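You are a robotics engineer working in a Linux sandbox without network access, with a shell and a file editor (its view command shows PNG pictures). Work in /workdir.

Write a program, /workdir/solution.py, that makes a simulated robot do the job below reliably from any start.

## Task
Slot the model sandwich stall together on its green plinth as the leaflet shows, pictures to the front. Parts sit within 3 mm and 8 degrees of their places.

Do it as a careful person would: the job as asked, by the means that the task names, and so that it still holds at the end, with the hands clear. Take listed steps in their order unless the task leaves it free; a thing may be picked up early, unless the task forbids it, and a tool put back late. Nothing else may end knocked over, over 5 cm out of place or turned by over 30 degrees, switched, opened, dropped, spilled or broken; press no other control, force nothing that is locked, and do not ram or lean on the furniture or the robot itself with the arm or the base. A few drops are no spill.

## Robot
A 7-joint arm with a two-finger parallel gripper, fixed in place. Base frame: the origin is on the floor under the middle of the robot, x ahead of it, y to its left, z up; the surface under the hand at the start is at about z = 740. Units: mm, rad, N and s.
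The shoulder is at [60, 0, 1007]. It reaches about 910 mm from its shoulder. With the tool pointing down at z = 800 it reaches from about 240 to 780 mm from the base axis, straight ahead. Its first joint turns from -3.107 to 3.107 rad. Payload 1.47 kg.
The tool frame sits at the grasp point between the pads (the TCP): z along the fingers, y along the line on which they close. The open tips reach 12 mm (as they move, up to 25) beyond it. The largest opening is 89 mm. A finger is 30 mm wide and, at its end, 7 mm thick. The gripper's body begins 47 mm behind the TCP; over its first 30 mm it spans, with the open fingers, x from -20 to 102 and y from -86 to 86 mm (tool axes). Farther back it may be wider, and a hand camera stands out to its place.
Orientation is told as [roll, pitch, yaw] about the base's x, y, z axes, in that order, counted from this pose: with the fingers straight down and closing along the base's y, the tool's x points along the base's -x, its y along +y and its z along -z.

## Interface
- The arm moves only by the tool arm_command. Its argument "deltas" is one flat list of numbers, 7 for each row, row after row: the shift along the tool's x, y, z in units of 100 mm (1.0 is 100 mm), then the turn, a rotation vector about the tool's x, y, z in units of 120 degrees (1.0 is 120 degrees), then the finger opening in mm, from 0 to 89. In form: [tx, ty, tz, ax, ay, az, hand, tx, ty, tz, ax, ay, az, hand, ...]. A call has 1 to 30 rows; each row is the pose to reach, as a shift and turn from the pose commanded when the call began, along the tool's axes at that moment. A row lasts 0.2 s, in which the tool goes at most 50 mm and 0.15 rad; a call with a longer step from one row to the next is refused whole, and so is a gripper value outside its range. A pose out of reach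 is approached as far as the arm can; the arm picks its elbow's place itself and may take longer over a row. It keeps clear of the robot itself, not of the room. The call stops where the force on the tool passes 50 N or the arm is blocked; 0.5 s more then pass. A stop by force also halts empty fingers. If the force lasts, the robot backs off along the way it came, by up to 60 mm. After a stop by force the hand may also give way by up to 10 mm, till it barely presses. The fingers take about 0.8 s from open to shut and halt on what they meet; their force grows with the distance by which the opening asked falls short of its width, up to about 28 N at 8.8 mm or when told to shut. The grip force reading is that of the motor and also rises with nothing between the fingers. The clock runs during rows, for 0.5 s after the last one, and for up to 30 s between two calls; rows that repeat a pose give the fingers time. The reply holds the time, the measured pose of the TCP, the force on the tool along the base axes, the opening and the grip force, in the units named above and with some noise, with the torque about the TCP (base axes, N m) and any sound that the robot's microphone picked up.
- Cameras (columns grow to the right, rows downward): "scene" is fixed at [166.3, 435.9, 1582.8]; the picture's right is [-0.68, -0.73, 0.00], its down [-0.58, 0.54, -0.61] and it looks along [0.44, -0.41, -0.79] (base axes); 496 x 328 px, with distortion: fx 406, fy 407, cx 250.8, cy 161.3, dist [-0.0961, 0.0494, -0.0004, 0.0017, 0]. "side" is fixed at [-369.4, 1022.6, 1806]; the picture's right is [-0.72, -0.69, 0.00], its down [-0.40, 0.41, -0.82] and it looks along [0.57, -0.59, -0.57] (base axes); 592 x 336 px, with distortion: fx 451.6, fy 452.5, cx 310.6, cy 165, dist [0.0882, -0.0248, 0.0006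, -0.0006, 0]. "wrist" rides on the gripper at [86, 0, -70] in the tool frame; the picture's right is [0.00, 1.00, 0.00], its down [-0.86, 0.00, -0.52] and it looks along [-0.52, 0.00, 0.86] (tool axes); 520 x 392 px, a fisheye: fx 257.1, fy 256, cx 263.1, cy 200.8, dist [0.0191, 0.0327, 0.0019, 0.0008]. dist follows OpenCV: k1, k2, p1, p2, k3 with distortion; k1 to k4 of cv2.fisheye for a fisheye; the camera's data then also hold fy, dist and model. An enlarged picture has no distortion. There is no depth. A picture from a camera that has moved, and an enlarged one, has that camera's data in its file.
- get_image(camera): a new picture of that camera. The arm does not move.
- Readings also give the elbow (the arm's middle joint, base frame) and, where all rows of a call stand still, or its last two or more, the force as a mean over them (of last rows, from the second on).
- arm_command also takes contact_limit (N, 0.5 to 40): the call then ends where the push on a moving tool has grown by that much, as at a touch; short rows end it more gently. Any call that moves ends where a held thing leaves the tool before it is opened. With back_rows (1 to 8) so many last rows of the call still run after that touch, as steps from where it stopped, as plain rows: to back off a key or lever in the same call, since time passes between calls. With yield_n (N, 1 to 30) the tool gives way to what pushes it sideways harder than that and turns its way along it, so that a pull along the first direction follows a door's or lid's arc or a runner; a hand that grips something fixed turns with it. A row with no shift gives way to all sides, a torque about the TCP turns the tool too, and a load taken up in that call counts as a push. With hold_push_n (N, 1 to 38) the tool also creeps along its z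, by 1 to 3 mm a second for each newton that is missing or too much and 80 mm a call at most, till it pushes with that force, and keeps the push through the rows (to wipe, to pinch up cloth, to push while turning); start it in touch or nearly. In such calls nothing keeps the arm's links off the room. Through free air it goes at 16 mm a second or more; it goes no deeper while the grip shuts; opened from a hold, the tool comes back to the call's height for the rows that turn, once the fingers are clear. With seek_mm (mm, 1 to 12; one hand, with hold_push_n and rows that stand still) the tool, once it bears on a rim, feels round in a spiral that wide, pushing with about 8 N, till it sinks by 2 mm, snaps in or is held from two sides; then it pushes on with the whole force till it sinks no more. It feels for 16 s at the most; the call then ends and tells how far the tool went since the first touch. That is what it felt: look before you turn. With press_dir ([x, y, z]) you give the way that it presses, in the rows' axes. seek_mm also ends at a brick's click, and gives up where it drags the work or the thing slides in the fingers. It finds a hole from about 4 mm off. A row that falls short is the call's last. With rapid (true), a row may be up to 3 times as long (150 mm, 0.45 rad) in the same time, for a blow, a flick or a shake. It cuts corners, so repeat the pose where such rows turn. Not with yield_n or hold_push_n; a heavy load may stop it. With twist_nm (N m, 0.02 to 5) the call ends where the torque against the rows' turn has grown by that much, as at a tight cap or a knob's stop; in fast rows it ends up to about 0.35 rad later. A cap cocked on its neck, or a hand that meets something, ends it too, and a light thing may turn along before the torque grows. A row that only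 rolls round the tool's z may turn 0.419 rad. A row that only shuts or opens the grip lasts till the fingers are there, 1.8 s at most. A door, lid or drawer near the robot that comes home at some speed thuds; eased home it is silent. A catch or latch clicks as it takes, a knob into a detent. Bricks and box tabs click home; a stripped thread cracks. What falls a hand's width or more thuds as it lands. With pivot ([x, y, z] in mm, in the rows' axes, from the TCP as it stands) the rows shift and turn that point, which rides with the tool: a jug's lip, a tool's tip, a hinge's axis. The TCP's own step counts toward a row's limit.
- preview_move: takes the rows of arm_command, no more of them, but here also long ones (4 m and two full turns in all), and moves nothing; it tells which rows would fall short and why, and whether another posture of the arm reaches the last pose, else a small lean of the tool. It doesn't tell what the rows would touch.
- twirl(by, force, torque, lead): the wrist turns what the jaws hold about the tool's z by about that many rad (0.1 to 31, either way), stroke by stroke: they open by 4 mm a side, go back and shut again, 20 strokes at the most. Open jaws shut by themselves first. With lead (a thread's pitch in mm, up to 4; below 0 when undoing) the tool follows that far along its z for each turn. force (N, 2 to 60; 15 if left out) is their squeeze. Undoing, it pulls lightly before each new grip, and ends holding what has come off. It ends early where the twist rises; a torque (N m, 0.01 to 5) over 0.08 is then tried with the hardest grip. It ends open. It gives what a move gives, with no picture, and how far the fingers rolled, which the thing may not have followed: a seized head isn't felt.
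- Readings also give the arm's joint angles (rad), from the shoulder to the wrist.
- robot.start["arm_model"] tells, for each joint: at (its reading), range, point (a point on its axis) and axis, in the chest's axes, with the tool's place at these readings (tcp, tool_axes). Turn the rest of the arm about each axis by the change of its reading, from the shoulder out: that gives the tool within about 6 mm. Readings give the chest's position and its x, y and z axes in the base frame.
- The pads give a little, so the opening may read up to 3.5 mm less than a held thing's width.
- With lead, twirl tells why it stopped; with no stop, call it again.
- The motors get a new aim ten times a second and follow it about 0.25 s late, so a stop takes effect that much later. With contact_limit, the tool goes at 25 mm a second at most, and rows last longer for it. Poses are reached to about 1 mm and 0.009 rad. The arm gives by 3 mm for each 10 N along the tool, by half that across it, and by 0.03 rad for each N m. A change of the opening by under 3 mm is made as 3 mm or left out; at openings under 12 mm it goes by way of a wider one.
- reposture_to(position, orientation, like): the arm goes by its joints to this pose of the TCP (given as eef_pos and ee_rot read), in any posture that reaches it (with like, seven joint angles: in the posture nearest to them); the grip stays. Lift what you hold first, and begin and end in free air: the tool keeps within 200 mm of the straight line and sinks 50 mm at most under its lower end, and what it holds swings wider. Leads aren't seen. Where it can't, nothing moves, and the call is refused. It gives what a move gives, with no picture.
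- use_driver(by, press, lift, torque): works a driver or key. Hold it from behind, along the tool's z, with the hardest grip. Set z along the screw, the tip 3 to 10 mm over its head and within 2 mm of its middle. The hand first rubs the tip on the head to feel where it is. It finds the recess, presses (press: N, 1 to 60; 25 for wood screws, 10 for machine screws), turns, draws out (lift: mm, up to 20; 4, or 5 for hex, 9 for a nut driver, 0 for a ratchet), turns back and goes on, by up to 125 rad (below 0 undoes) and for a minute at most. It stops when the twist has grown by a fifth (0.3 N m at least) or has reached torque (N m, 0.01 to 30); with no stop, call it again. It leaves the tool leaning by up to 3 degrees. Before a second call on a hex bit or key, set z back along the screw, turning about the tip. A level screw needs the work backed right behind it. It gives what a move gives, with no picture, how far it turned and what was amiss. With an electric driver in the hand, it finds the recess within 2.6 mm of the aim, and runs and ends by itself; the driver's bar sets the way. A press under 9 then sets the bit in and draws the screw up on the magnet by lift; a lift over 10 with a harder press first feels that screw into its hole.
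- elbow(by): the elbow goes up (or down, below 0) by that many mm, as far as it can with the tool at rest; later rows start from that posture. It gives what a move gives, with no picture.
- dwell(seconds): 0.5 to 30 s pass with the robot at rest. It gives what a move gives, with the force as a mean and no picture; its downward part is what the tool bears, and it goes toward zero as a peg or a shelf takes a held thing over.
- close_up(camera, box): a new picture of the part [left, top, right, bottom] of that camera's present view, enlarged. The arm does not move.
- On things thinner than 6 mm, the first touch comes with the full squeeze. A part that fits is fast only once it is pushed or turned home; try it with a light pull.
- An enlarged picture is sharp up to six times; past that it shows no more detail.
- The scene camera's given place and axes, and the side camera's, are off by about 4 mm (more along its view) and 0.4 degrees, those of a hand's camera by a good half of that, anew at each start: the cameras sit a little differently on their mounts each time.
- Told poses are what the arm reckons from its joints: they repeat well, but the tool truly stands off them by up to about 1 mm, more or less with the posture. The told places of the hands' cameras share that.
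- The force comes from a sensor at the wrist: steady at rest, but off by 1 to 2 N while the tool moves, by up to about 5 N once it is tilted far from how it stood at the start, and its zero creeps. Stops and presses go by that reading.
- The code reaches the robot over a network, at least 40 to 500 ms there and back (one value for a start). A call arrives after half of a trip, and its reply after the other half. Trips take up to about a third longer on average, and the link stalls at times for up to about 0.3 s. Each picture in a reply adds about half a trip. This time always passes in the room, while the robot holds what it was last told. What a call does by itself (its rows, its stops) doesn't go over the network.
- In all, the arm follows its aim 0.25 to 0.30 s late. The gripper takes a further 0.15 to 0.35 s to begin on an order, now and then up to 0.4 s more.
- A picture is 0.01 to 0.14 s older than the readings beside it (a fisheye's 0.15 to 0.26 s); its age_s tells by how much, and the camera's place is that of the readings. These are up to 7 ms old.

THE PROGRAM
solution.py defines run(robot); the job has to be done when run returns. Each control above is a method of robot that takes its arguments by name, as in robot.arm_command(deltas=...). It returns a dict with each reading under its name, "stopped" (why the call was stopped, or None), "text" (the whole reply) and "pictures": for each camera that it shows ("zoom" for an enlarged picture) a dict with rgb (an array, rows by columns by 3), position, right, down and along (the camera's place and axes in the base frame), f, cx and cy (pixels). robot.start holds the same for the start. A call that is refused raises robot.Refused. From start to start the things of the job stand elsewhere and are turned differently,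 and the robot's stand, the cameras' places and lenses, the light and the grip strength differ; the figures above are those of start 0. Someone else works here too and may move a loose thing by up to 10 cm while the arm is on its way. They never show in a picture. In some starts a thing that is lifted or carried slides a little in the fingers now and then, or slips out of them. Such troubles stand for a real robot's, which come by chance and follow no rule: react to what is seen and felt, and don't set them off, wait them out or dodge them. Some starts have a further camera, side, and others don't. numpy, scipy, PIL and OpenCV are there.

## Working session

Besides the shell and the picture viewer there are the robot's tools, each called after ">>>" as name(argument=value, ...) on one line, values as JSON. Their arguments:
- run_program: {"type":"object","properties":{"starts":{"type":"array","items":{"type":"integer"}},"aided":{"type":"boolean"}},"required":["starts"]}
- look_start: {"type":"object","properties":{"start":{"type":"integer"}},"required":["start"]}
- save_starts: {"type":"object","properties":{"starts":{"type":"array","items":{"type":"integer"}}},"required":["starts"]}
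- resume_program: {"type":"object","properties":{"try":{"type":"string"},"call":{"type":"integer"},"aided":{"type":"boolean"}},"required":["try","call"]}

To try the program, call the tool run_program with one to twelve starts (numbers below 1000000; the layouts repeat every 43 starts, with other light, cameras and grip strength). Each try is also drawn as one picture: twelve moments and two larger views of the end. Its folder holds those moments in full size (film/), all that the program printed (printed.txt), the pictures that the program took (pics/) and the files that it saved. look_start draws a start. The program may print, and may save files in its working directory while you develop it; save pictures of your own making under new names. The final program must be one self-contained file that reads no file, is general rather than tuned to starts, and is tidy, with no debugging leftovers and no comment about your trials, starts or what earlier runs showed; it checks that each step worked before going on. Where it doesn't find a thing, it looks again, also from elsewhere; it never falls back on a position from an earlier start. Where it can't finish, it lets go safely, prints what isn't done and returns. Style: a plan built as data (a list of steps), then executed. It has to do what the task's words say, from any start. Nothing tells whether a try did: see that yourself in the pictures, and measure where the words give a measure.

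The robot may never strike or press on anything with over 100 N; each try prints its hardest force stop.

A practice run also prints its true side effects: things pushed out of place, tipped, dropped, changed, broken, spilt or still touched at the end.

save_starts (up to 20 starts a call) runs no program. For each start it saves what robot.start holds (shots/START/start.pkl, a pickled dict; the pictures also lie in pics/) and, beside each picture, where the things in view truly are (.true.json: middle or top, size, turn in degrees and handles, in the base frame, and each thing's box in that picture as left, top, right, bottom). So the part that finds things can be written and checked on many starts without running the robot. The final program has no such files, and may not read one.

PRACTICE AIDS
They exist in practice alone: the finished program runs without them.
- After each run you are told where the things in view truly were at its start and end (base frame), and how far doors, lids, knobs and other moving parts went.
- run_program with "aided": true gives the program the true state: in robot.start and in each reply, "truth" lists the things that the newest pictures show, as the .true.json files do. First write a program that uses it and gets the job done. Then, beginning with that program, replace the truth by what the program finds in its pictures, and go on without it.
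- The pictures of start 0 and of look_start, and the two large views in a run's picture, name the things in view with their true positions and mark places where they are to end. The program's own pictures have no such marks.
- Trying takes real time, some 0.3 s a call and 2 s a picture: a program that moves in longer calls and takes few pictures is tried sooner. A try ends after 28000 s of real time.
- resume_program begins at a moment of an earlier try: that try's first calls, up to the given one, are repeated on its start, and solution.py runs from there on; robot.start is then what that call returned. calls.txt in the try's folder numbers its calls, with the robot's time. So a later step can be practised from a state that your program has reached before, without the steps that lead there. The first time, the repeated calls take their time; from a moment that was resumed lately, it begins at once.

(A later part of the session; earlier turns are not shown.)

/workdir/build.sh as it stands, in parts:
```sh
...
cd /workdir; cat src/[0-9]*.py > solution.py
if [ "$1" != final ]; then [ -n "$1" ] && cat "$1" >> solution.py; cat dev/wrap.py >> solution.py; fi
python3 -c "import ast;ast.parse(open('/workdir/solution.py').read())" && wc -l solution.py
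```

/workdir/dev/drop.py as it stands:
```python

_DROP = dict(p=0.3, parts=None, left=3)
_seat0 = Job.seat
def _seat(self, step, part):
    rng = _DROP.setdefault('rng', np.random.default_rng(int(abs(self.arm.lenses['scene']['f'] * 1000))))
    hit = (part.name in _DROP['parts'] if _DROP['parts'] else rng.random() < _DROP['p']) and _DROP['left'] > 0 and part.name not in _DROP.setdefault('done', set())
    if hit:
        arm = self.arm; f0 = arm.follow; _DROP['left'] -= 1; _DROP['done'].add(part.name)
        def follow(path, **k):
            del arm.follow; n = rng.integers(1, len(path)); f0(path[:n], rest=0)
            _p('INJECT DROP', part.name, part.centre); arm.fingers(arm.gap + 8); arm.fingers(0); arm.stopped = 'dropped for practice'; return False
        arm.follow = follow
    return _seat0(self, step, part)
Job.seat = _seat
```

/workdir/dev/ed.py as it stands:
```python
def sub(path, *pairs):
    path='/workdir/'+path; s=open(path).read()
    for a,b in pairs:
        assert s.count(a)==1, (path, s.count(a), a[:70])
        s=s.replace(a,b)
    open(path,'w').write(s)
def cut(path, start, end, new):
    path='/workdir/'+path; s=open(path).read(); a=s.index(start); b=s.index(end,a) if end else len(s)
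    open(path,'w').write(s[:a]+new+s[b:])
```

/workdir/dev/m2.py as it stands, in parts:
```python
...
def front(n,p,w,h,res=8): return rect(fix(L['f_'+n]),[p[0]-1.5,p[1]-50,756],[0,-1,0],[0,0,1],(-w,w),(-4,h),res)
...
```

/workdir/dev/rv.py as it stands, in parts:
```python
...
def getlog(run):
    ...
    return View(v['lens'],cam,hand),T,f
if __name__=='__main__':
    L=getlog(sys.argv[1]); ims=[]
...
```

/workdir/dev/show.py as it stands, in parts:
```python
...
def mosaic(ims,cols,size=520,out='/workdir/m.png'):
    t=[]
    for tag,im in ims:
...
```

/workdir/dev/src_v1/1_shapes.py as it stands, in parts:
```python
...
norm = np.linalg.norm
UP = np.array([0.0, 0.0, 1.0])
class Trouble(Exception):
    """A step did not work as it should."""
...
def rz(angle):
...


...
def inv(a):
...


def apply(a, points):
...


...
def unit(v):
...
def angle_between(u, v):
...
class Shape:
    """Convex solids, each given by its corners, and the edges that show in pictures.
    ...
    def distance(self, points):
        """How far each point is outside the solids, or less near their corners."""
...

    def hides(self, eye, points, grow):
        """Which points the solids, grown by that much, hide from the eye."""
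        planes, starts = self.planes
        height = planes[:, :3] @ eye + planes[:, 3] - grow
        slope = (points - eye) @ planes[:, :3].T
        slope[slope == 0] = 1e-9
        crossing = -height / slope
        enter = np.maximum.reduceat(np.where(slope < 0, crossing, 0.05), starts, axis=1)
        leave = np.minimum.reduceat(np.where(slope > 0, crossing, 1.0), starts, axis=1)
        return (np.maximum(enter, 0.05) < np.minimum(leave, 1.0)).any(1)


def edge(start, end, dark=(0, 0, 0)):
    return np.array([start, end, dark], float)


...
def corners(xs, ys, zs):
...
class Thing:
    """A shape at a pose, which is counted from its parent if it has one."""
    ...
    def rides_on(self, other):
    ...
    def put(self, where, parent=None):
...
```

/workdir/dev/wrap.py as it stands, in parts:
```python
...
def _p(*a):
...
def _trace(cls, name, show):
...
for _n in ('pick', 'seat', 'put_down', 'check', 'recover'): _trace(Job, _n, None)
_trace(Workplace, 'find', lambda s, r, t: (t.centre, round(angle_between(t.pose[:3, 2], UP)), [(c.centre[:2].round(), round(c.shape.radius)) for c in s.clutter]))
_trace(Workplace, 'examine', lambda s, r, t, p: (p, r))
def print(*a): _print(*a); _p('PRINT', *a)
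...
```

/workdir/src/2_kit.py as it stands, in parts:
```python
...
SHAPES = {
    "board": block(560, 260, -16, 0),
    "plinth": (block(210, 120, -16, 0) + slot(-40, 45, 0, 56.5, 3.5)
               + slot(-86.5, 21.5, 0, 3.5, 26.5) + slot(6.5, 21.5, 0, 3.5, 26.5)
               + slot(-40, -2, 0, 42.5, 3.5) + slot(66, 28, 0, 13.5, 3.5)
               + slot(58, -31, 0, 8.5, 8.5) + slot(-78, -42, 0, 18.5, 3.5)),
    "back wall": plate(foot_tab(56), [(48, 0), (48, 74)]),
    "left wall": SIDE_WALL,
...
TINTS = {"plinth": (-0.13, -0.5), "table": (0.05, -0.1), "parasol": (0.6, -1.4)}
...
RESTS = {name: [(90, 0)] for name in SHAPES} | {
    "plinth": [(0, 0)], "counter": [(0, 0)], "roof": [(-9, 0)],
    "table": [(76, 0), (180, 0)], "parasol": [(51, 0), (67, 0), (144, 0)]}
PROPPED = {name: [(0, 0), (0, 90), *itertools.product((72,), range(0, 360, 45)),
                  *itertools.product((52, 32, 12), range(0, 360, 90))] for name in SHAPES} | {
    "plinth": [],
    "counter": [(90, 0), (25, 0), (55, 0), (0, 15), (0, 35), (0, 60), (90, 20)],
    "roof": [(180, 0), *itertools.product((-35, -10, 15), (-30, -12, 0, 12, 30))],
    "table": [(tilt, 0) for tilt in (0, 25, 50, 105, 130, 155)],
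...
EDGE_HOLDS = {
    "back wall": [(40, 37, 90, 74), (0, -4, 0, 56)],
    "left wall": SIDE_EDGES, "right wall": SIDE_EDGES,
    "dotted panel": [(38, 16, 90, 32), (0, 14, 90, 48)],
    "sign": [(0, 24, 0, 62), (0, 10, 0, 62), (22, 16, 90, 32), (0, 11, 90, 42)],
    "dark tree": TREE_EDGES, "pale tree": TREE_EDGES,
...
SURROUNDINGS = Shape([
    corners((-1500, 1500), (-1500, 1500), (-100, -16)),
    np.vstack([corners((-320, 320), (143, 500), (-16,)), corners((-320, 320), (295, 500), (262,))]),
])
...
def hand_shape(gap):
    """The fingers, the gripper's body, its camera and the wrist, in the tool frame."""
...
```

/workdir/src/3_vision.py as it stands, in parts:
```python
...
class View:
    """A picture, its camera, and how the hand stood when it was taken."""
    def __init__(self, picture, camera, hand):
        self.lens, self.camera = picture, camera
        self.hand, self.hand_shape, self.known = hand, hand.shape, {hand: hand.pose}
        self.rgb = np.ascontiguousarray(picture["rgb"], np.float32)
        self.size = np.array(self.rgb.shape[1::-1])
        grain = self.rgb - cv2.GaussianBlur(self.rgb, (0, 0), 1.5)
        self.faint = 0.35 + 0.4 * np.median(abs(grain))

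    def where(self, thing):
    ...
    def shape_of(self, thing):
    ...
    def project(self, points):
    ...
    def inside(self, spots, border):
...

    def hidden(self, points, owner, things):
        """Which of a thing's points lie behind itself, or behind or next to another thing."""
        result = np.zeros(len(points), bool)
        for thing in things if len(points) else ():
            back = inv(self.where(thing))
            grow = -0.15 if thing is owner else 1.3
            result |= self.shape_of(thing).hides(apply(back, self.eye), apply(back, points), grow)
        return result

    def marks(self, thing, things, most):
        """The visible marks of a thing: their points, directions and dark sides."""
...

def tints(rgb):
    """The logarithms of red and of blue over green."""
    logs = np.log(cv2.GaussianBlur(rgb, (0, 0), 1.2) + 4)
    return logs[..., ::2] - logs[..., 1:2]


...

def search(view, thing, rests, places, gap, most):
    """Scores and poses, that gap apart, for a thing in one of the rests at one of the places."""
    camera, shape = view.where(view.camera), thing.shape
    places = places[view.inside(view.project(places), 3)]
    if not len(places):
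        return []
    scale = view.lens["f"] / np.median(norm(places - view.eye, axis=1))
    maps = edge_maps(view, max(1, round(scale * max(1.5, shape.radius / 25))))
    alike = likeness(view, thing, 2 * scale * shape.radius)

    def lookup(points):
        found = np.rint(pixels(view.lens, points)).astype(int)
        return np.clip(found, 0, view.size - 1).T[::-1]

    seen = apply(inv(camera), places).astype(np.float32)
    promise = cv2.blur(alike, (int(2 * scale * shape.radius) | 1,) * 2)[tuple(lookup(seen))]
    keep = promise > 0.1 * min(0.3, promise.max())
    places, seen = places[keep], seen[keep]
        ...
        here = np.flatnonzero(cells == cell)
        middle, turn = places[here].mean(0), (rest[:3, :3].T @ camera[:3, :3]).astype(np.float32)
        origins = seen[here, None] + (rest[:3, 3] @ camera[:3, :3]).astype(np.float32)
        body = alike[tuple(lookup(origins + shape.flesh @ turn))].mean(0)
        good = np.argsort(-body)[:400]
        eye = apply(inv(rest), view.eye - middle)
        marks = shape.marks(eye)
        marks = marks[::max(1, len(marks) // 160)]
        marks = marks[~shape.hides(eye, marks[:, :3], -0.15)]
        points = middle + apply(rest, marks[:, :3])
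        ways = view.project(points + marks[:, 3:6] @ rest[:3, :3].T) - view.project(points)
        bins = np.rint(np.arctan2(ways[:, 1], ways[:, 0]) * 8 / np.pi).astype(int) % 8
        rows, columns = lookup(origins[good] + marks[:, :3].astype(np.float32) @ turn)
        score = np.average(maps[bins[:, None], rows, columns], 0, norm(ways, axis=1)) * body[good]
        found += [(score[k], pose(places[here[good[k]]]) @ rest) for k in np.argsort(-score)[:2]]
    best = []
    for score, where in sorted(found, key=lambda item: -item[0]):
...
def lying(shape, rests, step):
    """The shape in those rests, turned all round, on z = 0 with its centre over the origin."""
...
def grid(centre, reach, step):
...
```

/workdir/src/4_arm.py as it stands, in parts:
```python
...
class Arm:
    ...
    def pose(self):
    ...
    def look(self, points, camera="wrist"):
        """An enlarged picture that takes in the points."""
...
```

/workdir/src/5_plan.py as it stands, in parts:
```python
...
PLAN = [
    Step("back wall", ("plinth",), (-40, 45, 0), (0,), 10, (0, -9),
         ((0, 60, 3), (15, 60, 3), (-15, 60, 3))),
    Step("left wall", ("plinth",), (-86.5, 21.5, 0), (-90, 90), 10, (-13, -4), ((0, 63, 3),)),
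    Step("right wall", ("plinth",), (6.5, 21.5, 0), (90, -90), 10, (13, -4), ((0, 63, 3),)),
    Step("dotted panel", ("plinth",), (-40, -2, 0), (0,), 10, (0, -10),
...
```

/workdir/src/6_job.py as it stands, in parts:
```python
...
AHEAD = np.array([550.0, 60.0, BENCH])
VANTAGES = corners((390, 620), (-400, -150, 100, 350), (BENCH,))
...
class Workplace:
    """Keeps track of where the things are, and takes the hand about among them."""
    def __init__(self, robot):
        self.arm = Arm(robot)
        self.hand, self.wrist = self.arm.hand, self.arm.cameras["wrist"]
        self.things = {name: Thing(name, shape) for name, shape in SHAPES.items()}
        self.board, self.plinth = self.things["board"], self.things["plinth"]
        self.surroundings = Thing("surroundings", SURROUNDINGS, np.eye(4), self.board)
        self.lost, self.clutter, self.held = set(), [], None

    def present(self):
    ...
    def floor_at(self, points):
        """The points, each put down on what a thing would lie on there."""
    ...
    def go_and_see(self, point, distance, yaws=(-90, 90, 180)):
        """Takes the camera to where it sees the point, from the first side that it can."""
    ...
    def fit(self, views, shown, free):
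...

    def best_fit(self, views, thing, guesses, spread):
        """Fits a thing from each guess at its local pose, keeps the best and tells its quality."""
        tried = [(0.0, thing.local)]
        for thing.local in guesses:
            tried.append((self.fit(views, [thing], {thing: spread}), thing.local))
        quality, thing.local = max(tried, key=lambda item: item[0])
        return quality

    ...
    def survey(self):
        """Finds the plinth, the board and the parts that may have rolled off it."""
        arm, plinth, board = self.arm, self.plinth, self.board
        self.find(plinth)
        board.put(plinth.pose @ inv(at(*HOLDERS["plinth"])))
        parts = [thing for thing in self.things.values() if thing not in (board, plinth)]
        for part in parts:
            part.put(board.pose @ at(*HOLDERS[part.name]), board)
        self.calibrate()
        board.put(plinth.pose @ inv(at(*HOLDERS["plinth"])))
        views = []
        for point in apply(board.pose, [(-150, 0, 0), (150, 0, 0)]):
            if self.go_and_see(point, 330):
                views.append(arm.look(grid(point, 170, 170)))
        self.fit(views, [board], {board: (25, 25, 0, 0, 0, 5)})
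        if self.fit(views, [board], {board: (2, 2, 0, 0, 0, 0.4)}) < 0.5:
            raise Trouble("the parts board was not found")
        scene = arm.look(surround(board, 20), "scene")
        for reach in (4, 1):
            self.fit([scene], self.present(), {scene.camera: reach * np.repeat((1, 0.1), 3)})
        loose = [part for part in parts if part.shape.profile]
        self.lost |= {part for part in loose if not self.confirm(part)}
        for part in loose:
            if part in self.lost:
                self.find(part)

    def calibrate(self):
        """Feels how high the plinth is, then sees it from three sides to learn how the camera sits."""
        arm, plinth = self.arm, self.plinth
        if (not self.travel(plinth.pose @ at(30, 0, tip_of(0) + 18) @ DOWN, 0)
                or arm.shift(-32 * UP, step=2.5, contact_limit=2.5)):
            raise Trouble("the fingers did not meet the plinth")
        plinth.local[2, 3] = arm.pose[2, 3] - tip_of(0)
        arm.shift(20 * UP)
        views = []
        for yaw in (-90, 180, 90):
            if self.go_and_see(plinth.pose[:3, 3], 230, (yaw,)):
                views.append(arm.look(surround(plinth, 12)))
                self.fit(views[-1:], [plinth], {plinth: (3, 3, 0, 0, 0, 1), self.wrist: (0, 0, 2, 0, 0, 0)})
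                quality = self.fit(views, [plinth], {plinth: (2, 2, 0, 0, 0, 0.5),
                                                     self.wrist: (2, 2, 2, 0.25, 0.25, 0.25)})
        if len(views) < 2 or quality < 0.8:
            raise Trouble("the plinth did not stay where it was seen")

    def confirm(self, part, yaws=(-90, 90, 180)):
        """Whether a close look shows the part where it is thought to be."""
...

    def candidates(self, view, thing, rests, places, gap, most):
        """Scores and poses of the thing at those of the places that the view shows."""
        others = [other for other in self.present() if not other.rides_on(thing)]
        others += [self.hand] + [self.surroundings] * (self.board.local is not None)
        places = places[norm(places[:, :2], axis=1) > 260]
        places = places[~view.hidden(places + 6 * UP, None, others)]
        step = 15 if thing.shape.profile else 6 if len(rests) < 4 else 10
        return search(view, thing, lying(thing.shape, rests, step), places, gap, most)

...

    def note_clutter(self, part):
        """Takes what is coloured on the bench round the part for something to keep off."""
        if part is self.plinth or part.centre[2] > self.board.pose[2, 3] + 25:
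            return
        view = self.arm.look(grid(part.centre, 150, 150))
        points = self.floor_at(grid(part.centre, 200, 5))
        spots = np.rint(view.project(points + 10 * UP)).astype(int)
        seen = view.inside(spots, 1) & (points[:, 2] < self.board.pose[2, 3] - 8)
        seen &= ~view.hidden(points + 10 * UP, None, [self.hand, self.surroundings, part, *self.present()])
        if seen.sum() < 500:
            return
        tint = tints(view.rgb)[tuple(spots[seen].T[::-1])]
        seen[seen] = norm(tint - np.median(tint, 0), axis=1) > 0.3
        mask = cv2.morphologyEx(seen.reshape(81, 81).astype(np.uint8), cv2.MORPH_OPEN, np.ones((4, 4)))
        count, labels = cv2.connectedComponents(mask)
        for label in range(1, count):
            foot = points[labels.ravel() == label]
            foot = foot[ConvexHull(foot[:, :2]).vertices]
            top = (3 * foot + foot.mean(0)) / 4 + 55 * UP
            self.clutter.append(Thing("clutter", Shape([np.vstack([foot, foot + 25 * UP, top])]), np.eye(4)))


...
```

View /workdir/m.png

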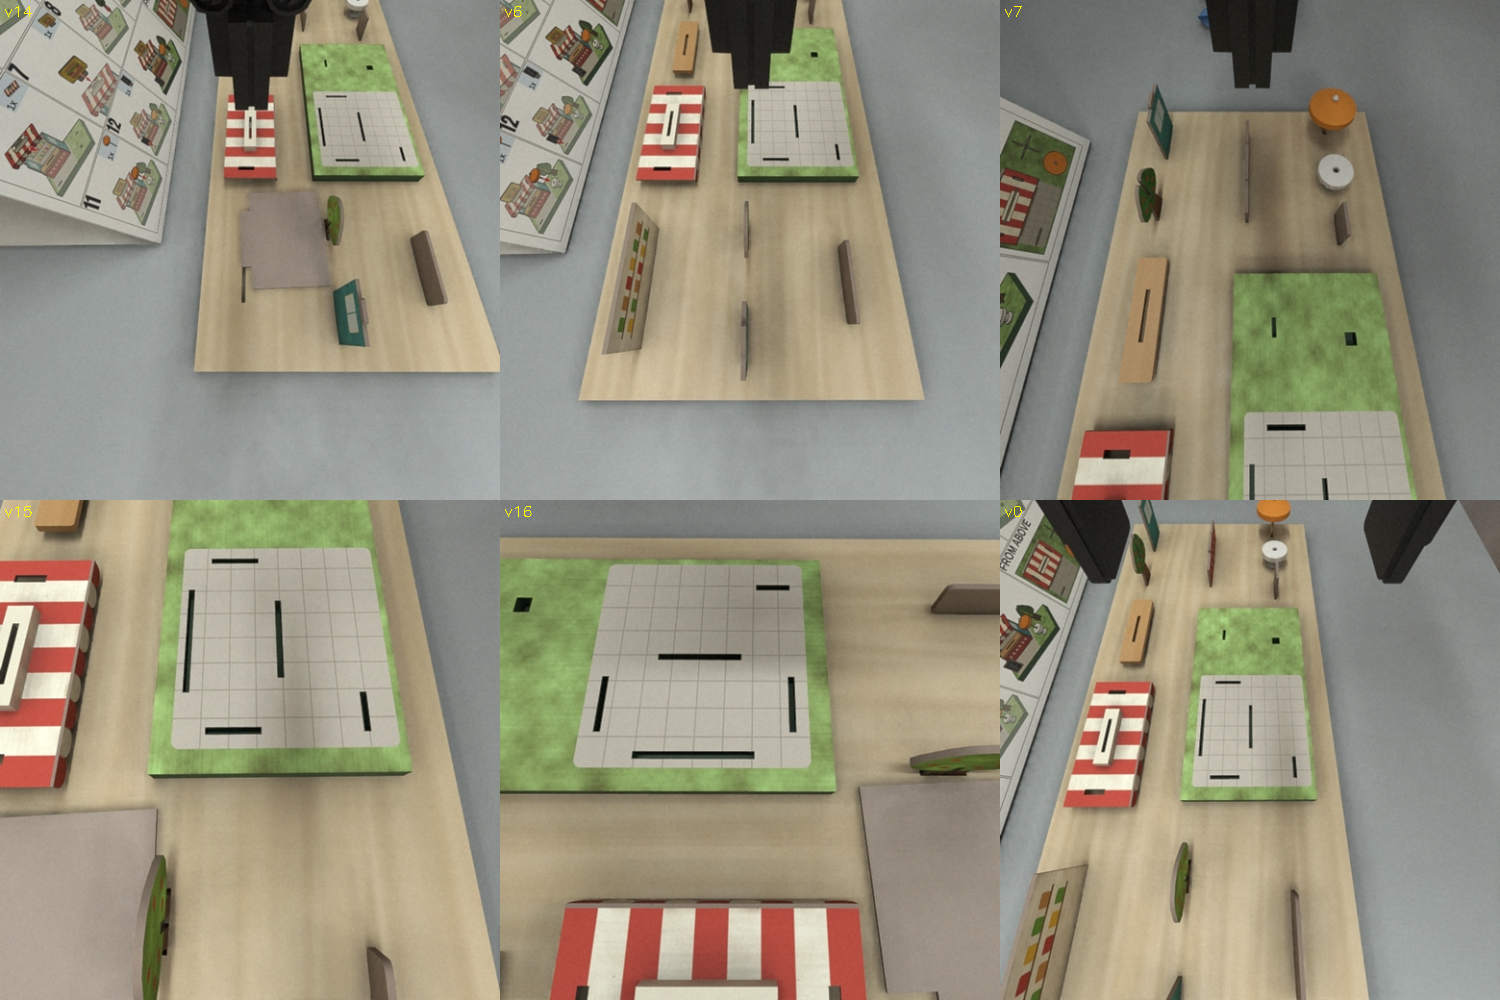

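```bash
cd /workdir/dev; python3 - <<'E'
from ed import *
cut('src/1_shapes.py','    def hides(self, eye, points, grow):','def edge(','''    def entry(self, eye, points, grow=0.0):
        """The share of the way from the eye to each point that is clear of the grown solids."""
        planes, starts = self.planes
        rays, shares = points - eye, np.ones(len(points))
        near = norm(np.cross(unit(rays), self.centre - eye), axis=1) < self.radius + 3
        height = planes[:, :3] @ eye + planes[:, 3] - grow
        slope = rays[near] @ planes[:, :3].T
        slope[slope == 0] = 1e-9
        crossing = -height / slope
        enter = np.maximum.reduceat(np.where(slope < 0, crossing, 0.05), starts, axis=1)
        leave = np.minimum.reduceat(np.where(slope > 0, crossing, 1.0), starts, axis=1)
        enter = np.maximum(enter, 0.05)
        shares[near] = np.where(enter < np.minimum(leave, 1.0), enter, 1.0).min(1)
        return shares


''')
sub('src/3_vision.py',
('''    def hidden(self, points, owner, things):
        """Which of a thing's points lie behind itself, or behind or next to another thing."""
        result = np.zeros(len(points), bool)
        for thing in things if len(points) else ():
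            back = inv(self.where(thing))
            grow = -0.15 if thing is owner else 1.3
            result |= self.shape_of(thing).hides(apply(back, self.eye), apply(back, points), grow)
        return result
''','''    def entry(self, thing, points, grow=0.0):
        back = inv(self.where(thing))
        return self.shape_of(thing).entry(apply(back, self.eye), apply(back, points), grow)

    def hidden(self, points, owner, things):
        """Which of a thing's points lie behind itself, or behind or next to another thing."""
        return np.any([self.entry(thing, points, -0.15 if thing is owner else 1.3) < 1
                       for thing in things], axis=0)

    @functools.cached_property
    def logs(self):
        return np.log(cv2.GaussianBlur(self.rgb, (0, 0), 1.2) + 4)

    def sample(self, image, points):
        """The values of an image of this view's size where the points show."""
        spots = np.clip(np.rint(self.project(points)).astype(int), 0, self.size - 1)
        return image[spots[..., 1], spots[..., 0]]
'''),
("marks = marks[~shape.hides(eye, marks[:, :3], -0.15)]","marks = marks[shape.entry(eye, marks[:, :3], -0.15) == 1]"),
)
E
cat > c1.py <<'E'
from rv import *
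def changes(view, things, earlier):
    rows, columns = np.mgrid[1:view.size[1]:3, 1:view.size[0]:3]
    lens = view.lens
    rays = np.stack([columns - lens["cx"], rows - lens["cy"], np.full(rows.shape, lens["f"])], -1)
    ends = apply(view.where(view.camera), 900 * unit(rays.reshape(-1, 3)))
    shares = np.array([view.entry(thing, ends) for thing in things])
    points = view.eye + (ends - view.eye) * shares.min(0)[:, None]
    colours, least = view.logs[rows, columns].reshape(-1, 3), np.full(len(points), np.inf)
    for old in earlier:
        moves = np.array([old.where(thing) @ inv(view.where(thing)) for thing in things])[shares.argmin(0)]
        there = (moves[:, :3, :3] @ points[..., None])[..., 0] + moves[:, :3, 3]
        seen = old.inside(old.project(there), 1)
        seen[seen] = ~old.hidden(there[seen] + 4 * unit(old.eye - there[seen]), None, old.known)
        if seen.sum() > 500:
            change = colours[seen] - old.sample(old.logs, there[seen])
            change -= np.median(change, 0)
            change -= 0.75*np.clip(change.mean(1, keepdims=True), -0.4, 0.4)
            least[seen] = np.minimum(least[seen], norm(change, axis=1))
    return least.reshape(rows.shape)
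def world(L,k):
    f=L['fits'][k]; P=f['post'][-1]
    T={n:Thing(n,SHAPES[n],p.copy()) for n,p in P.items() if n in SHAPES}
    return T,inv(P['hand'])@P['wrist']
def mkview(L,i,mount,hand):
    v=L['views'][i]; hand.shape=hand_shape(round(v['gap']*2)/2); hand.local=v['hand']; return View(v['lens'],Thing('wrist',None,mount,hand),hand)
if __name__=='__main__':
    L=getlog(sys.argv[1]); k=[i for i,f in enumerate(L['fits']) if f['views']==[10]][-1]
    T,mount=world(L,k); hand=Thing('hand'); S=Thing('s',SURROUNDINGS,T['board'].local)
    old=[mkview(L,i,mount,hand) for i in (3,4,5,6,7)]
    for o in old: o.known.update({t:t.pose for t in [*T.values(),S]})
    ims=[]
    for i in map(int,sys.argv[2:]):
        v=mkview(L,i,mount,hand); t0=time.time(); c=changes(v,[t for n,t in T.items() if n!='back wall']+[S,hand],old); print(time.time()-t0)
        o=1-np.exp(-(c/0.09)**2); im=np.repeat(255*o[...,None],3,2); im[np.isinf(c)]=(0,0,160)
        ims+=[(str(i),np.ascontiguousarray(v.rgb.astype(np.uint8)[::-1,::-1])),('',np.ascontiguousarray(cv2.resize(im.astype(np.uint8),(520,520),interpolation=cv2.INTER_NEAREST)[::-1,::-1]))]
    mosaic(ims,4,380)
E
python3 c1.py 020_start4 14 15 16 11
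```

```text
0.3847014904022217
0.49365782737731934
0.5352263450622559
0.45180344581604004
```

View /workdir/m.png

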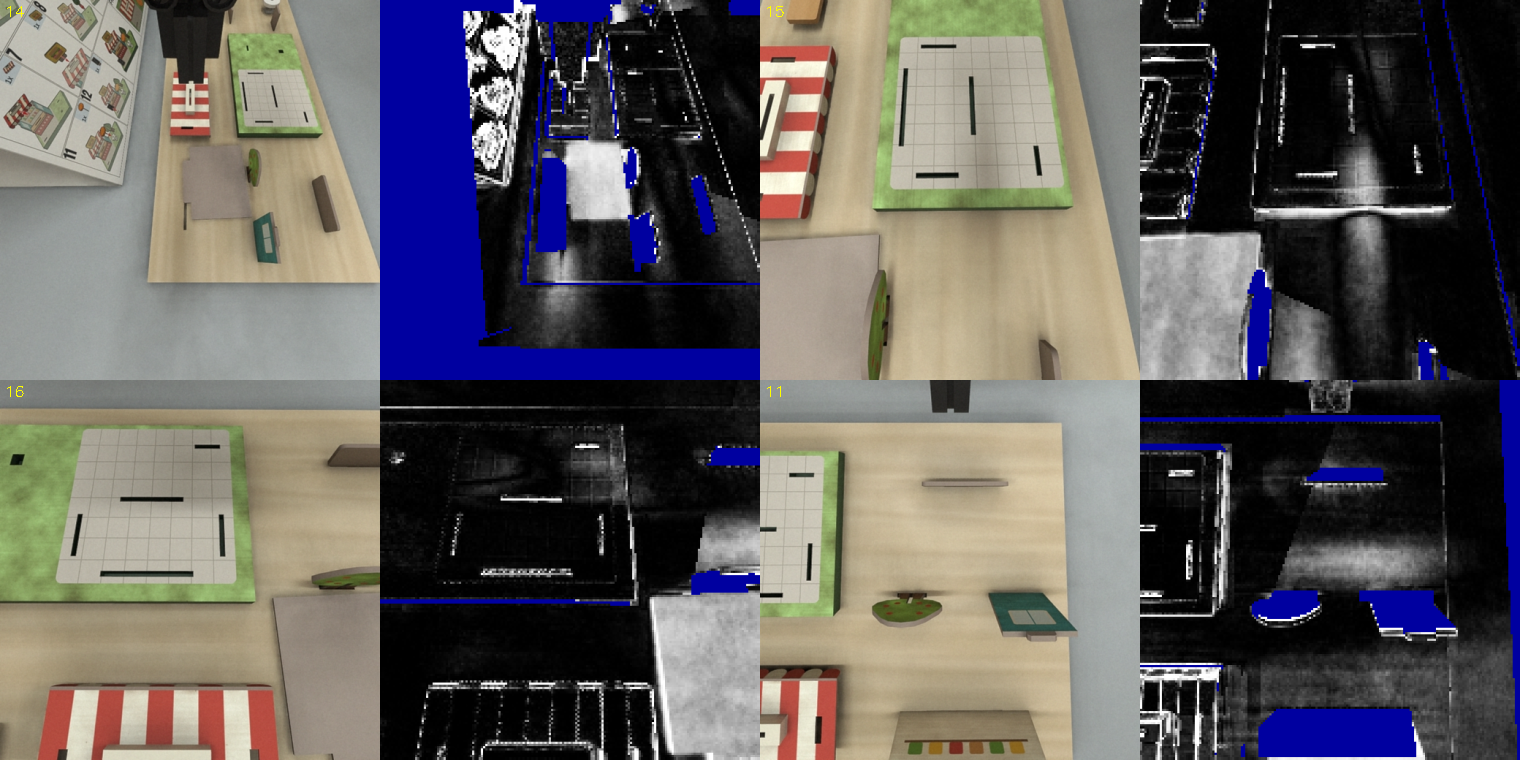

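```bash
cd /workdir/dev; python3 - <<'E'
from ed import *
cut('src/3_vision.py','def tints(rgb):','def search(','''def tints(view):
    """The logarithms of red and of blue over green."""
    return view.logs[..., ::2] - view.logs[..., 1:2]


def standing_out(view, size):
    """How much each pixel differs from what is round it, from 0 to 1."""
    ground = cv2.medianBlur(view.rgb.astype(np.uint8), min(255, int(2.2 * size) | 1))
    change = view.logs - np.log(ground + 4.0)
    change -= np.clip(change.mean(2, keepdims=True), -0.3, 0)
    return 1 - np.exp(-(change**2).sum(2) / 0.2**2)


def changes(view, things, earlier):
    """How much each pixel differs from what earlier views show of the same spot of the same thing.

    It is 0 to 1, or below 0 where none of them shows that spot.
    """
    lens, (rows, columns) = view.lens, np.mgrid[1:view.size[1]:3, 1:view.size[0]:3]
    rays = np.stack([columns - lens["cx"], rows - lens["cy"], np.full(rows.shape, lens["f"])], -1)
    ends = apply(view.where(view.camera), 900 * unit(rays.reshape(-1, 3)))
    shares = np.array([view.entry(thing, ends) for thing in things])
    points, owners = view.eye + (ends - view.eye) * shares.min(0)[:, None], shares.argmin(0)
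    colours, least = view.logs[rows, columns].reshape(-1, 3), np.full(len(points), np.inf)
    for old in earlier:
        moves = np.array([old.where(thing) @ inv(view.where(thing)) for thing in things])[owners]
        there = (moves[:, :3, :3] @ points[..., None])[..., 0] + moves[:, :3, 3]
        seen = old.inside(old.project(there), 1)
        seen[seen] = ~old.hidden(there[seen] + 4 * unit(old.eye - there[seen]), None, old.known)
        if seen.sum() > 500:
            change = colours[seen] - old.sample(old.logs, there[seen])
            change -= np.median(change, 0)
            change -= 0.8 * np.clip(change.mean(1, keepdims=True), -0.4, 0.4)
            least[seen] = np.minimum(least[seen], norm(change, axis=1))
    result = np.where(np.isinf(least), -1, 1 - np.exp(-(least / 0.09) ** 2))
    result *= np.array([1 if thing.shape.radius > 100 else 0.4 for thing in things])[owners]
    return cv2.resize(result.reshape(rows.shape), tuple(view.size), interpolation=cv2.INTER_NEAREST)


def likeness(view, thing, point, others, earlier):
    """How much each pixel is new to the picture, or else stands out, and has the thing's tint."""
    odd = standing_out(view, 2 * thing.shape.radius * view.lens["f"] / norm(point - view.eye))
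    if earlier:
        changed = changes(view, others, earlier)
        odd = np.where(changed < 0, 0.7 * odd, changed)
    if thing.name not in TINTS:
        return odd
    tint = np.array(TINTS[thing.name])
    return odd * np.exp(-((tints(view) - tint) ** 2).sum(2) / (0.35 + 0.3 * norm(tint)) ** 2)


def pattern(view, thing, others):
    """How strong a pattern the near face of a plate shows, and how squarely it is seen."""
    eye = apply(inv(thing.pose), view.eye)
    points = thing.shape.centre + corners(np.arange(-50, 50.1), (0,), np.arange(-50, 50.1))
    for nudge in corners((-2.5, 2.5), (0,), (-2.5, 2.5)):
        points = points[thing.shape.distance(points + nudge) < 0]
    points = apply(thing.pose, points + (0, 1.5 * np.sign(eye[1]), 0))
    seen = view.inside(view.project(points), 2) & ~view.hidden(points, thing, others)
    if seen.sum() < 100:
        return 0.0, 0.0
    width = 3 * view.lens["f"] / norm(eye)
    detail = view.sample(view.logs - cv2.GaussianBlur(view.logs, (0, 0), width), points[seen])
    inner = thing.shape.distance(apply(inv(thing.pose), points[seen]) * (1, 0, 1))
    return np.percentile(norm(detail, axis=1), 85), seen.mean() * abs(unit(eye - thing.shape.centre)[1])


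''')
sub('src/3_vision.py',
("def search(view, thing, rests, places, gap, most):\n    \"\"\"Scores and poses, that gap apart, for a thing in one of the rests at one of the places.\"\"\"\n    camera, shape = view.where(view.camera), thing.shape\n",
 "def search(view, shape, rests, places, gap, most):\n    \"\"\"Scores and poses, that gap apart, for a shape in one of the rests at one of the places.\"\"\"\n    camera, alike = view.where(view.camera), view.alike\n"),
("    alike = likeness(view, thing, 2 * scale * shape.radius)\n",""),
("        self.size = np.array(self.rgb.shape[1::-1])\n","        self.size, self.alike = np.array(self.rgb.shape[1::-1]), None\n"),
("    inner = thing.shape.distance(apply(inv(thing.pose), points[seen]) * (1, 0, 1))\n",""),
)
cut('src/6_job.py','    def candidates(self, view, thing','    def note_clutter(','''    def others(self, thing):
        """All else that pictures may show."""
        things = [other for other in self.present() if not other.rides_on(thing)]
        return things + [self.hand] + [self.surroundings] * (self.board.local is not None)

    def look_for(self, thing, point, reach):
        """A view round the point that tells for each pixel how much it looks like the thing."""
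        view = self.arm.look(grid(point, reach, reach))
        earlier = self.earlier * (thing is not self.plinth)
        view.alike = likeness(view, thing, point, self.others(thing), earlier)
        return view

    def candidates(self, view, thing, rests, places, gap, most):
        """Scores and poses of the thing at those of the places that the view shows."""
        places = places[norm(places[:, :2], axis=1) > 260]
        places = places[~view.hidden(places + 6 * UP, None, self.others(thing))]
        step = 15 if thing.shape.profile else 6 if len(rests) < 4 else 10
        return search(view, thing.shape, lying(thing.shape, rests, step), places, gap, most)

    def find(self, thing, guesses=()):
        """Looks for a thing: at the guesses, round where it last was, then ever farther off."""
        last = AHEAD if thing.local is None else thing.centre
        self.lost.add(thing)
        for guess in guesses:
            point = apply(guess, thing.shape.centre)
            if norm((point - last)[:2]) < 70 and self.examine(thing, point, guess):
                return
        points = self.floor_at([last, last, *sorted(VANTAGES, key=lambda p: norm(p - last))])
        for point, yaws in zip(points, itertools.cycle([(-90, 90, 180), (180, 90, -90)])):
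            if not self.go_and_see(point, 330, yaws):
                continue
            view = self.look_for(thing, point, 180)
            places = self.floor_at(grid(point, 280, max(4, thing.shape.radius / 20)))
            found = self.candidates(view, thing, RESTS[thing.name], places, 2 * thing.shape.radius, 6)
            found = [(score, apply(guess, thing.shape.centre)) for score, guess in found if score > 0.06]
            found.sort(key=lambda item: -item[0] / (200**2 + norm(item[1] - last) ** 2))
            if any(self.examine(thing, centre) for _, centre in found[:3]):
                return
        raise Trouble(f"the {thing.name} was not found")

    def examine(self, thing, point, guess=None):
        """Whether close looks from two sides show the thing near the point; it is then put there."""
        reach, views, before = thing.shape.radius + 30, [], (thing.local, thing.parent)
        for yaws in ((-90, 90), (180, 135, -135)):
            if self.go_and_see(point, 170 + 0.8 * reach, yaws):
                views.append(self.look_for(thing, point, reach))
        spread = (3, 3, 4, 5, 5, 4) if guess is None else (1.5, 1.5, 2, 2, 2, 2)
        if thing is self.plinth:
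            spread = (4, 4, 10 * (self.board.local is None), 0, 0, 3)
        places = self.floor_at(grid(point, 36, max(2.4, thing.shape.radius / 35)))
        levels = np.unique(self.floor_at(grid(point, reach, reach / 4))[:, 2])
        stacked = np.vstack([places * (1, 1, 0) + level * UP for level in levels])
        thing.put(guess)
        for rests, places, enough in ((RESTS, places, 0.8), (PROPPED, stacked, 0.68)):
            guesses = [thing.local] * (thing.local is not None)
            for view in views if guess is None else ():
                guesses += [g for _, g in self.candidates(view, thing, rests[thing.name], places, 12, 4)]
            if views and self.best_fit(views, thing, guesses, spread, self.credence) > enough:
                self.lost.remove(thing)
                if thing.name in EDGE_HOLDS and guess is None:
                    self.tell_face(views, thing)
                self.note_clutter(thing)
                return True
        thing.local, thing.parent = before
        return False

    def credence(self, views, thing):
        """From 0 to 1, how far the thing's pose covers pixels that look like it."""
        points, values = apply(thing.pose, thing.shape.flesh), []
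        for view in views:
            seen = view.inside(view.project(points), 1) & ~view.hidden(points, None, self.others(thing))
            values += list(view.sample(view.alike, points[seen]))
        return min(1.0, np.mean(values) / 0.3) if len(values) > len(points) / 2 else 0.0

    def tell_face(self, views, part):
        """Takes the face of a plate that shows for its back if it is plain, else for its front."""
        strength, _, view = max(((*pattern(view, part, self.others(part)), view) for view in views),
                                key=lambda item: item[1])
        if (apply(inv(part.pose), view.eye)[1] > 0) != (strength < 0.08):
            part.local = part.local @ rz(180)

''')
sub('src/6_job.py',
('''    def best_fit(self, views, thing, guesses, spread):
        """Fits a thing from each guess at its local pose, keeps the best and tells its quality."""
        tried = [(0.0, thing.local)]
        for thing.local in guesses:
            tried.append((self.fit(views, [thing], {thing: spread}), thing.local))
''','''    def best_fit(self, views, thing, guesses, spread, weigh=lambda views, thing: 1.0):
        """Fits a thing from each guess at its local pose, keeps the best and tells its quality."""
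        tried = [(0.0, thing.local)]
        for thing.local in guesses:
            quality = self.fit(views, [thing], {thing: spread})
            tried.append((quality * weigh(views, thing), thing.local))
'''),
("self.lost, self.clutter, self.held = set(), [], None","self.lost, self.clutter, self.earlier, self.held = set(), [], [], None"),
("        self.calibrate()\n","        plinth_views = self.calibrate()\n"),
("grid(point, 170, 170)","grid(point, 200, 200)"),
('''            if part in self.lost:
                self.find(part)

    def calibrate''','''            if part in self.lost:
                self.find(part)
        self.earlier = plinth_views + views
        for view in self.earlier:
            view.known |= {thing: thing.pose for thing in [*self.present(), self.surroundings]}

    def calibrate'''),
('''            raise Trouble("the plinth did not stay where it was seen")
''','''            raise Trouble("the plinth did not stay where it was seen")
        return views
'''),
("tint = tints(view.rgb)[tuple(spots[seen].T[::-1])]","tint = view.sample(tints(view), points[seen] + 10 * UP)"),
('''        spots = np.rint(view.project(points + 10 * UP)).astype(int)
        seen = view.inside(spots, 1) & (points[:, 2] < self.board.pose[2, 3] - 8)
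''','''        seen = view.inside(view.project(points + 10 * UP), 1) & (points[:, 2] < self.board.pose[2, 3] - 8)
'''),
('''            self.clutter.append(Thing("clutter", Shape([np.vstack([foot, foot + 25 * UP, top])]), np.eye(4)))
''','''            heap = Thing("clutter", Shape([np.vstack([foot, foot + 25 * UP, top])]), np.eye(4))
            self.clutter = [old for old in self.clutter if norm(old.centre - heap.centre) > 20] + [heap]
'''),
('''            if part in self.lost:
                self.find(part)
            goals''','''            if part in self.lost:
                self.find(part, self.guesses)
            goals'''),
)
sub('dev/wrap.py',
("_trace(Workplace, 'examine', lambda s, r, t, p: (p, r))","""_trace(Workplace, 'examine', lambda s, r, t, p, *g: (p, r))
_cr = Workplace.credence
def _cred(self, views, thing): r = _cr(self, views, thing); _p(f'    fit# credence {r:.2f}', thing.centre, round(angle_between(thing.pose[:3, 2], UP))); return r
Workplace.credence = _cred
_pt = pattern
def pattern(view, thing, others): r = _pt(view, thing, others); _p('    PATTERN', thing.name, view.idx, np.round(r, 3)); return r"""),
("lambda s, r, t: (t.centre,","lambda s, r, t, *g: (t.centre,"),
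)
E
cd ..; cp dev/drop.py dev/x.py; cat >> dev/x.py <<'E'
_DROP.update(parts=['back wall', 'left wall'])
PLAN[:] = PLAN[:2]
E
./build.sh dev/x.py
cat > dev/tr.sh <<'E'
#!/bin/bash
# tr.sh RUN [from-regex] [n] : short trace
grep -v "fit#" /workdir/runs/$1*/trace.txt | grep -v "    off" | awk "/${2:-INJECT|left the tool}/{f=1} f" | grep -v ">> choose\|>> examine\|choose None" | cut -c1-170 | { if [ "$4" = a ]; then cat; else grep -v "@arm"; fi; } | head -${3:-60}
E
chmod +x dev/tr.sh
```

```text
1768 solution.py
```

>>> run_program(starts=[2,4], aided=true)

```text
start 2: the program ran to its end; ended at 227 s after 95 calls; force stops 0; side effects: none; picture: runs/021_start2/film.png
truly, at the start (base frame, mm): stall back wall middle [685.0, 265.0, 788.0], turned -90.0 degrees; stall side wall middle [600.0, 305.0, 791.0], turned -90.0 degrees; stall side wall middle [685.0, -175.0, 791.0], turned -90.0 degrees; dotted stall panel middle [600.0, -135.0, 770.0], turned -90.0 degrees; model chalkboard middle [515.0, -80.0, 771.0], turned -90.0 degrees; dark tree half middle [685.0, -100.0, 787.0], turned -90.0 degrees; stall counter middle [680.0, -10.0, 769.0], turned -90.0 degrees; striped stall roof middle [679.0, 117.0, 774.0], turned -90.0 degrees; stall sign middle [515.0, 265.0, 767.0], turned -90.0 degrees; pale tree half middle [600.0, 225.0, 780.0], turned -90.0 degrees; model table middle [515.0, -130.0, 764.0], turned -90.0 degrees; model parasol middle [515.0, -188.0, 783.0], turned -90.0 degrees; blue napkin middle [594.0, -408.0, 764.0], its own corners [[649.0, -351.0, 779.0], [585.0, -361.0, 753.0], [542.0, -510.0, 773.0], [672.0, -435.0, 754.0]], 25% lying open; stall plinth middle [550.0, 65.0, 764.0], turned -90.0 degrees
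truly, at the end (base frame, mm): stall back wall middle [595.0, 105.0, 804.0], turned -90.0 degrees; stall side wall middle [572.0, 151.0, 807.0], turned 179.0 degrees; stall side wall middle [685.0, -175.0, 791.0], turned -90.0 degrees; dotted stall panel middle [600.0, -135.0, 770.0], turned -90.0 degrees; model chalkboard middle [515.0, -80.0, 771.0], turned -90.0 degrees; dark tree half middle [685.0, -100.0, 787.0], turned -90.0 degrees; stall counter middle [680.0, -10.0, 769.0], turned -90.0 degrees; striped stall roof middle [679.0, 117.0, 774.0], turned -90.0 degrees; stall sign middle [515.0, 265.0, 767.0], turned -90.0 degrees; pale tree half middle [600.0, 225.0, 780.0], turned -90.0 degrees; model table middle [515.0, -130.0, 764.0], turned -90.0 degrees; model parasol middle [515.0, -188.0, 783.0], turned -90.0 degrees; stall plinth middle [550.0, 65.0, 764.0], turned -90.0 degrees; stall parts board middle [595.0, 65.0, 756.0], turned -90.0 degrees; stall leaflet middle [861.0, 67.0, 873.0], turned -93.0 degrees
back wall: the arm stopped on its way (dropped for practice)
left wall: the arm stopped on its way (dropped for practice)
The stall is complete.
calls 95 time 227.2 pics 29 cpu 25

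start 4: the program ran to its end; ended at 39 s after 15 calls; force stops 0; side effects: none; picture: runs/021_start4/film.png
truly, at the start (base frame, mm): stall back wall middle [685.0, 215.0, 788.0], turned -90.0 degrees; stall side wall middle [600.0, 255.0, 791.0], turned -90.0 degrees; stall side wall middle [685.0, -225.0, 791.0], turned -90.0 degrees; dotted stall panel middle [600.0, -185.0, 770.0], turned -90.0 degrees; model chalkboard middle [515.0, -130.0, 771.0], turned -90.0 degrees; dark tree half middle [685.0, -150.0, 787.0], turned -90.0 degrees; stall counter middle [680.0, -60.0, 769.0], turned -90.0 degrees; striped stall roof middle [679.0, 67.0, 774.0], turned -90.0 degrees; stall sign middle [515.0, 215.0, 767.0], turned -90.0 degrees; pale tree half middle [600.0, 175.0, 780.0], turned -90.0 degrees; model table middle [515.0, -180.0, 764.0], turned -90.0 degrees; model parasol middle [515.0, -238.0, 783.0], turned -90.0 degrees
truly, at the end (base frame, mm): stall back wall middle [685.0, 215.0, 788.0], turned -90.0 degrees; stall side wall middle [600.0, 255.0, 791.0], turned -90.0 degrees; stall side wall middle [685.0, -225.0, 791.0], turned -90.0 degrees; dotted stall panel middle [600.0, -185.0, 770.0], turned -90.0 degrees; model chalkboard middle [515.0, -130.0, 771.0], turned -90.0 degrees; dark tree half middle [685.0, -150.0, 787.0], turned -90.0 degrees; stall counter middle [680.0, -60.0, 769.0], turned -90.0 degrees; striped stall roof middle [679.0, 67.0, 774.0], turned -90.0 degrees; stall sign middle [515.0, 215.0, 767.0], turned -90.0 degrees; pale tree half middle [600.0, 175.0, 780.0], turned -90.0 degrees; model table middle [515.0, -180.0, 764.0], turned -90.0 degrees; model parasol middle [515.0, -238.0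, 783.0], turned -90.0 degrees; stall plinth middle [550.0, 15.0, 764.0], turned -90.0 degrees; stall parts board middle [595.0, 15.0, 756.0], turned -90.0 degrees; stall leaflet middle [871.0, -22.0, 873.0], turned -89.0 degrees
ion.py", line 1126, in survey
    plinth_views = self.calibrate()
  File "solution.py", line 1736, in g
    r = f(self, *a, **k)
  File "solution.py", line 1163, in calibrate
    raise Trouble("the plinth did not stay where it was seen")
<run_path>.Trouble: the plinth did not stay where it was seen

calls 15 time 38.0 pics 6 cpu 9
```

```bash
cd /workdir; dev/tr.sh 021_start2; cut -c1-200 runs/021_start4/trace.txt | head -50
```

```text
[34 90] INJECT DROP back wall [685.21 264.51 826.79]
[36 94] PRINT back wall: the arm stopped on its way (dropped for practice)
[36 94] >> recover
[38 99] >> find back wall
[42 107] << examine (array([684.91, 264.22, 787.59]), True) cpu 2.0
[42 107] << find (array([685.21, 264.04, 787.39]), 0, []) cpu 2.0
[42 107] << choose (array([-0.,  0., 77.,  0., -0.,  0.]), 3) cpu 0.5
[42 107] >> pick back wall
[48 123] >> seat back wall
[50 128]    TRUTH back wall* true[586. 105. 828.] y-90.0 t0 err[-0.2 -0.9 -1.1]
[51 128]    TRUTH back wall* true[586. 105. 828.] y-90.0 t0 err[-0.1 -1.1 -0.6]
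[54 134]    TRUTH back wall* true[596. 105. 814.] y-90.0 t0 err[-0.5 -1.2 -0.7]
[55 134]    TRUTH back wall* true[596. 105. 814.] y-90.0 t0 err[-0.3 -1.  -0.8]
[61 148] >> check back wall
[63 148] << choose (array([-0.,  0., 80.,  0., -0.,  0.]), 3) cpu 0.1
[63 148] >> pick left wall
[69 163] >> seat left wall
[70 166] INJECT DROP left wall [599.99 304.67 829.33]
[72 170] PRINT left wall: the arm stopped on its way (dropped for practice)
[72 170] >> recover
[74 175] >> find left wall
[76 177]    TRUTH right wall true[600. 305. 791.] y-90.0 t0 err[  84.1 -480.9   -0.4]
[78 183]    TRUTH right wall true[600. 305. 791.] y-90.0 t0 err[  84.1 -480.9   -0.4]
[78 183] << examine (array([600.05, 304.27, 790.63]), True) cpu 1.6
[78 183] << find (array([599.89, 304.94, 790.04]), 0, []) cpu 1.6
[78 183] << choose (array([-0.,  0., 80.,  0., -0.,  0.]), 3) cpu 0.3
[78 183] >> pick left wall
[84 198] >> seat left wall
[87 209]    TRUTH left wall* true[568. 165. 833.] y180.0 t0 err[-0.3 -0.2 -1.2]
[88 209]    TRUTH left wall* true[568. 165. 833.] y180.0 t0 err[-0.5 -0.3 -1.3]
[92 221] >> check left wall
[95 227] PRINT The stall is complete.
[95 227] PRINT calls 95 time 227.2 pics 29 cpu 25
[0 0] >> find plinth
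[1 4] @arm 16 [ 550.1   59.8 1005. ] [  0.1   0.3 -89.9] F [0.5 0.1 0.3] g 88.8 0.2  
[2 4] >> examine plinth
[3 10] @arm 6 [554.4  -0.6 975.1] [ -0.2  -0.1 -90.3] F [0.3 0.2 0.1] g 88.8 0.0  
[5 15] @arm 16 [544.9   9.4 975.2] [ -0.1  -0.3 179.9] F [ 0.7  0.2 -0.1] g 88.8 0.0  
[6 15]   fit#0 v[1, 2] q=0.74 plinth:[-0.17 -1.91  1.51  0.    0.    0.17]
[6 15]     fit# credence 1.00 [551.54  12.54 765.51] 0
[6 15]   fit#1 v[1, 2] q=0.50 plinth:[-3.34 -1.87  1.8   0.    0.    0.18]
[6 15]     fit# credence 1.00 [551.58   1.86 765.8 ] 0
[6 15]   fit#2 v[1, 2] q=0.74 plinth:[-7.56  4.21  1.51  0.    0.    6.13]
[6 15]     fit# credence 1.00 [551.5   12.52 765.51] 0
[6 15]   fit#3 v[1, 2] q=0.74 plinth:[-3.44  1.93  1.51  0.    0.   -5.81]
[6 15]     fit# credence 1.00 [551.54  12.53 765.51] 0
[6 15]   fit#4 v[1, 2] q=0.74 plinth:[-0.17  1.54  1.51  0.    0.    0.16]
[6 15]     fit# credence 1.00 [551.52  12.54 765.51] 0
[6 15]   fit#5 v[1, 2] q=0.50 plinth:[-3.35  1.58  1.79  0.    0.    0.17]
[6 15]     fit# credence 1.00 [551.56   1.86 765.79] 0
[6 15]   fit#6 v[1, 2] q=0.74 plinth:[-2.72  8.79  1.51  0.    0.   -5.82]
[6 15]     fit# credence 1.00 [551.51  12.53 765.51] 0
[6 15]   fit#7 v[1, 2] q=0.74 plinth:[-1.05  8.36  1.51  0.    0.    6.12]
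[6 15]     fit# credence 1.00 [551.48  12.54 765.51] 0
[6 15]   fit#8 v[1, 2] q=0.74 plinth:[0.   0.05 0.01 0.   0.   0.05]
[6 15]     fit# credence 1.00 [551.53  12.54 765.52] 0
[6 15] << examine (array([554.82,  10.28, 764.  ]), True) cpu 2.9
[6 15] << find (array([551.53,  12.54, 765.52]), 0, []) cpu 6.7
[6 15] >> calibrate
[7 22] @arm 16 [551.5 -17.1 816.4] [  0.    0.  -89.6] F [ 0.3  0.2 -0.3] g 0.0 22.3  
[8 25] @arm 15 cont=2.5 [551.6 -16.6 796.1] [  0.    0.  -89.7] F [0.1 0.  0.9] g 0.0 22.4 stopped in row 10: the force on the tool changed by as much  
[9 26] @arm 4 [551.6 -17.1 815.6] [  0.    0.  -89.7] F [ 0.3  0.7 -0.2] g 0.0 22.4  
[10 28] @arm 6 [552.3 -13.7 923.9] [ -0.2   0.1 -90.2] F [ 0.2 -0.1 -0.1] g 0.0 22.6  
[11 28]    TRUTH chalkboard true[ 515. -130.  771.] y-90.0 t0 err[ 1.9 -2.6  1.5]; table true[ 515. -180.  764.] y-90.0 t0 err[ 2.1 -2.6  1.9]; parasol true[ 515. -238.  783.] y-90.0 t1 err[ 2.3 -2.6 
[11 28]   fit#9 v[3] q=1.00 plinth:[1.34 0.14 0.   0.   0.   0.03] wrist:[0.   0.   2.48 0.   0.   0.  ]
[11 28]   fit#10 v[3] q=1.00 plinth:[-0.16 -0.08  0.    0.    0.   -0.  ] wrist:[ 0.08  0.13  0.1   0.08 -0.03 -0.02]
[12 33] @arm 16 [525.   10.9 922.7] [  -0.2    0.1 -179.5] F [0.2 0.4 0. ] g 0.0 22.2  
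[13 33]    TRUTH chalkboard true[ 515. -130.  771.] y-90.0 t0 err[ 1.9 -2.6  1.5]; table true[ 515. -180.  764.] y-90.0 t0 err[ 2.1 -2.6  1.9]; parasol true[ 515. -238.  783.] y-90.0 t1 err[ 2.3 -2.6 
[13 33]   fit#11 v[4] q=0.99 plinth:[-1.89 -5.24  0.    0.    0.   -0.06] wrist:[-0.   -0.   -0.28  0.    0.    0.  ]
[13 33]   fit#12 v[3, 4] q=0.70 plinth:[1.63 0.08 0.   0.   0.   0.03] wrist:[ 1.57 -0.    0.02  0.02  0.02 -0.01]
[14 38] @arm 16 [546.   36.9 923.4] [ 0.1  0.1 89.8] F [ 0.3  0.1 -0.1] g 0.0 22.6  
[15 38]    TRUTH chalkboard true[ 515. -130.  771.] y-90.0 t0 err[ 1.9 -2.6  1.5]; table true[ 515. -180.  764.] y-90.0 t0 err[ 2.1 -2.6  1.9]; parasol true[ 515. -238.  783.] y-90.0 t1 err[ 2.3 -2.6 
[15 38]   fit#13 v[5] q=1.00 plinth:[-6.58  0.17  0.    0.    0.    0.02] wrist:[ 0.   -0.   -0.15  0.    0.    0.  ]
[15 38]   fit#14 v[3, 4, 5] q=0.60 plinth:[ 0.02 -0.09  0.    0.    0.   -0.01] wrist:[ 0.19 -0.11 -0.03 -0.02 -0.02 -0.02]
[15 38] Traceback (most recent call last):
  File "solution.py", line 1765, in run
    try: _run0(_Robot(robot))
         ~~~~~^^^^^^^^^^^^^^^
  File "solution.py", line 1657, in run
    job.survey()
    ~~~~~~~~~~^^
  File "solution.py", line 1126, in survey
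    plinth_views = self.calibrate()
```

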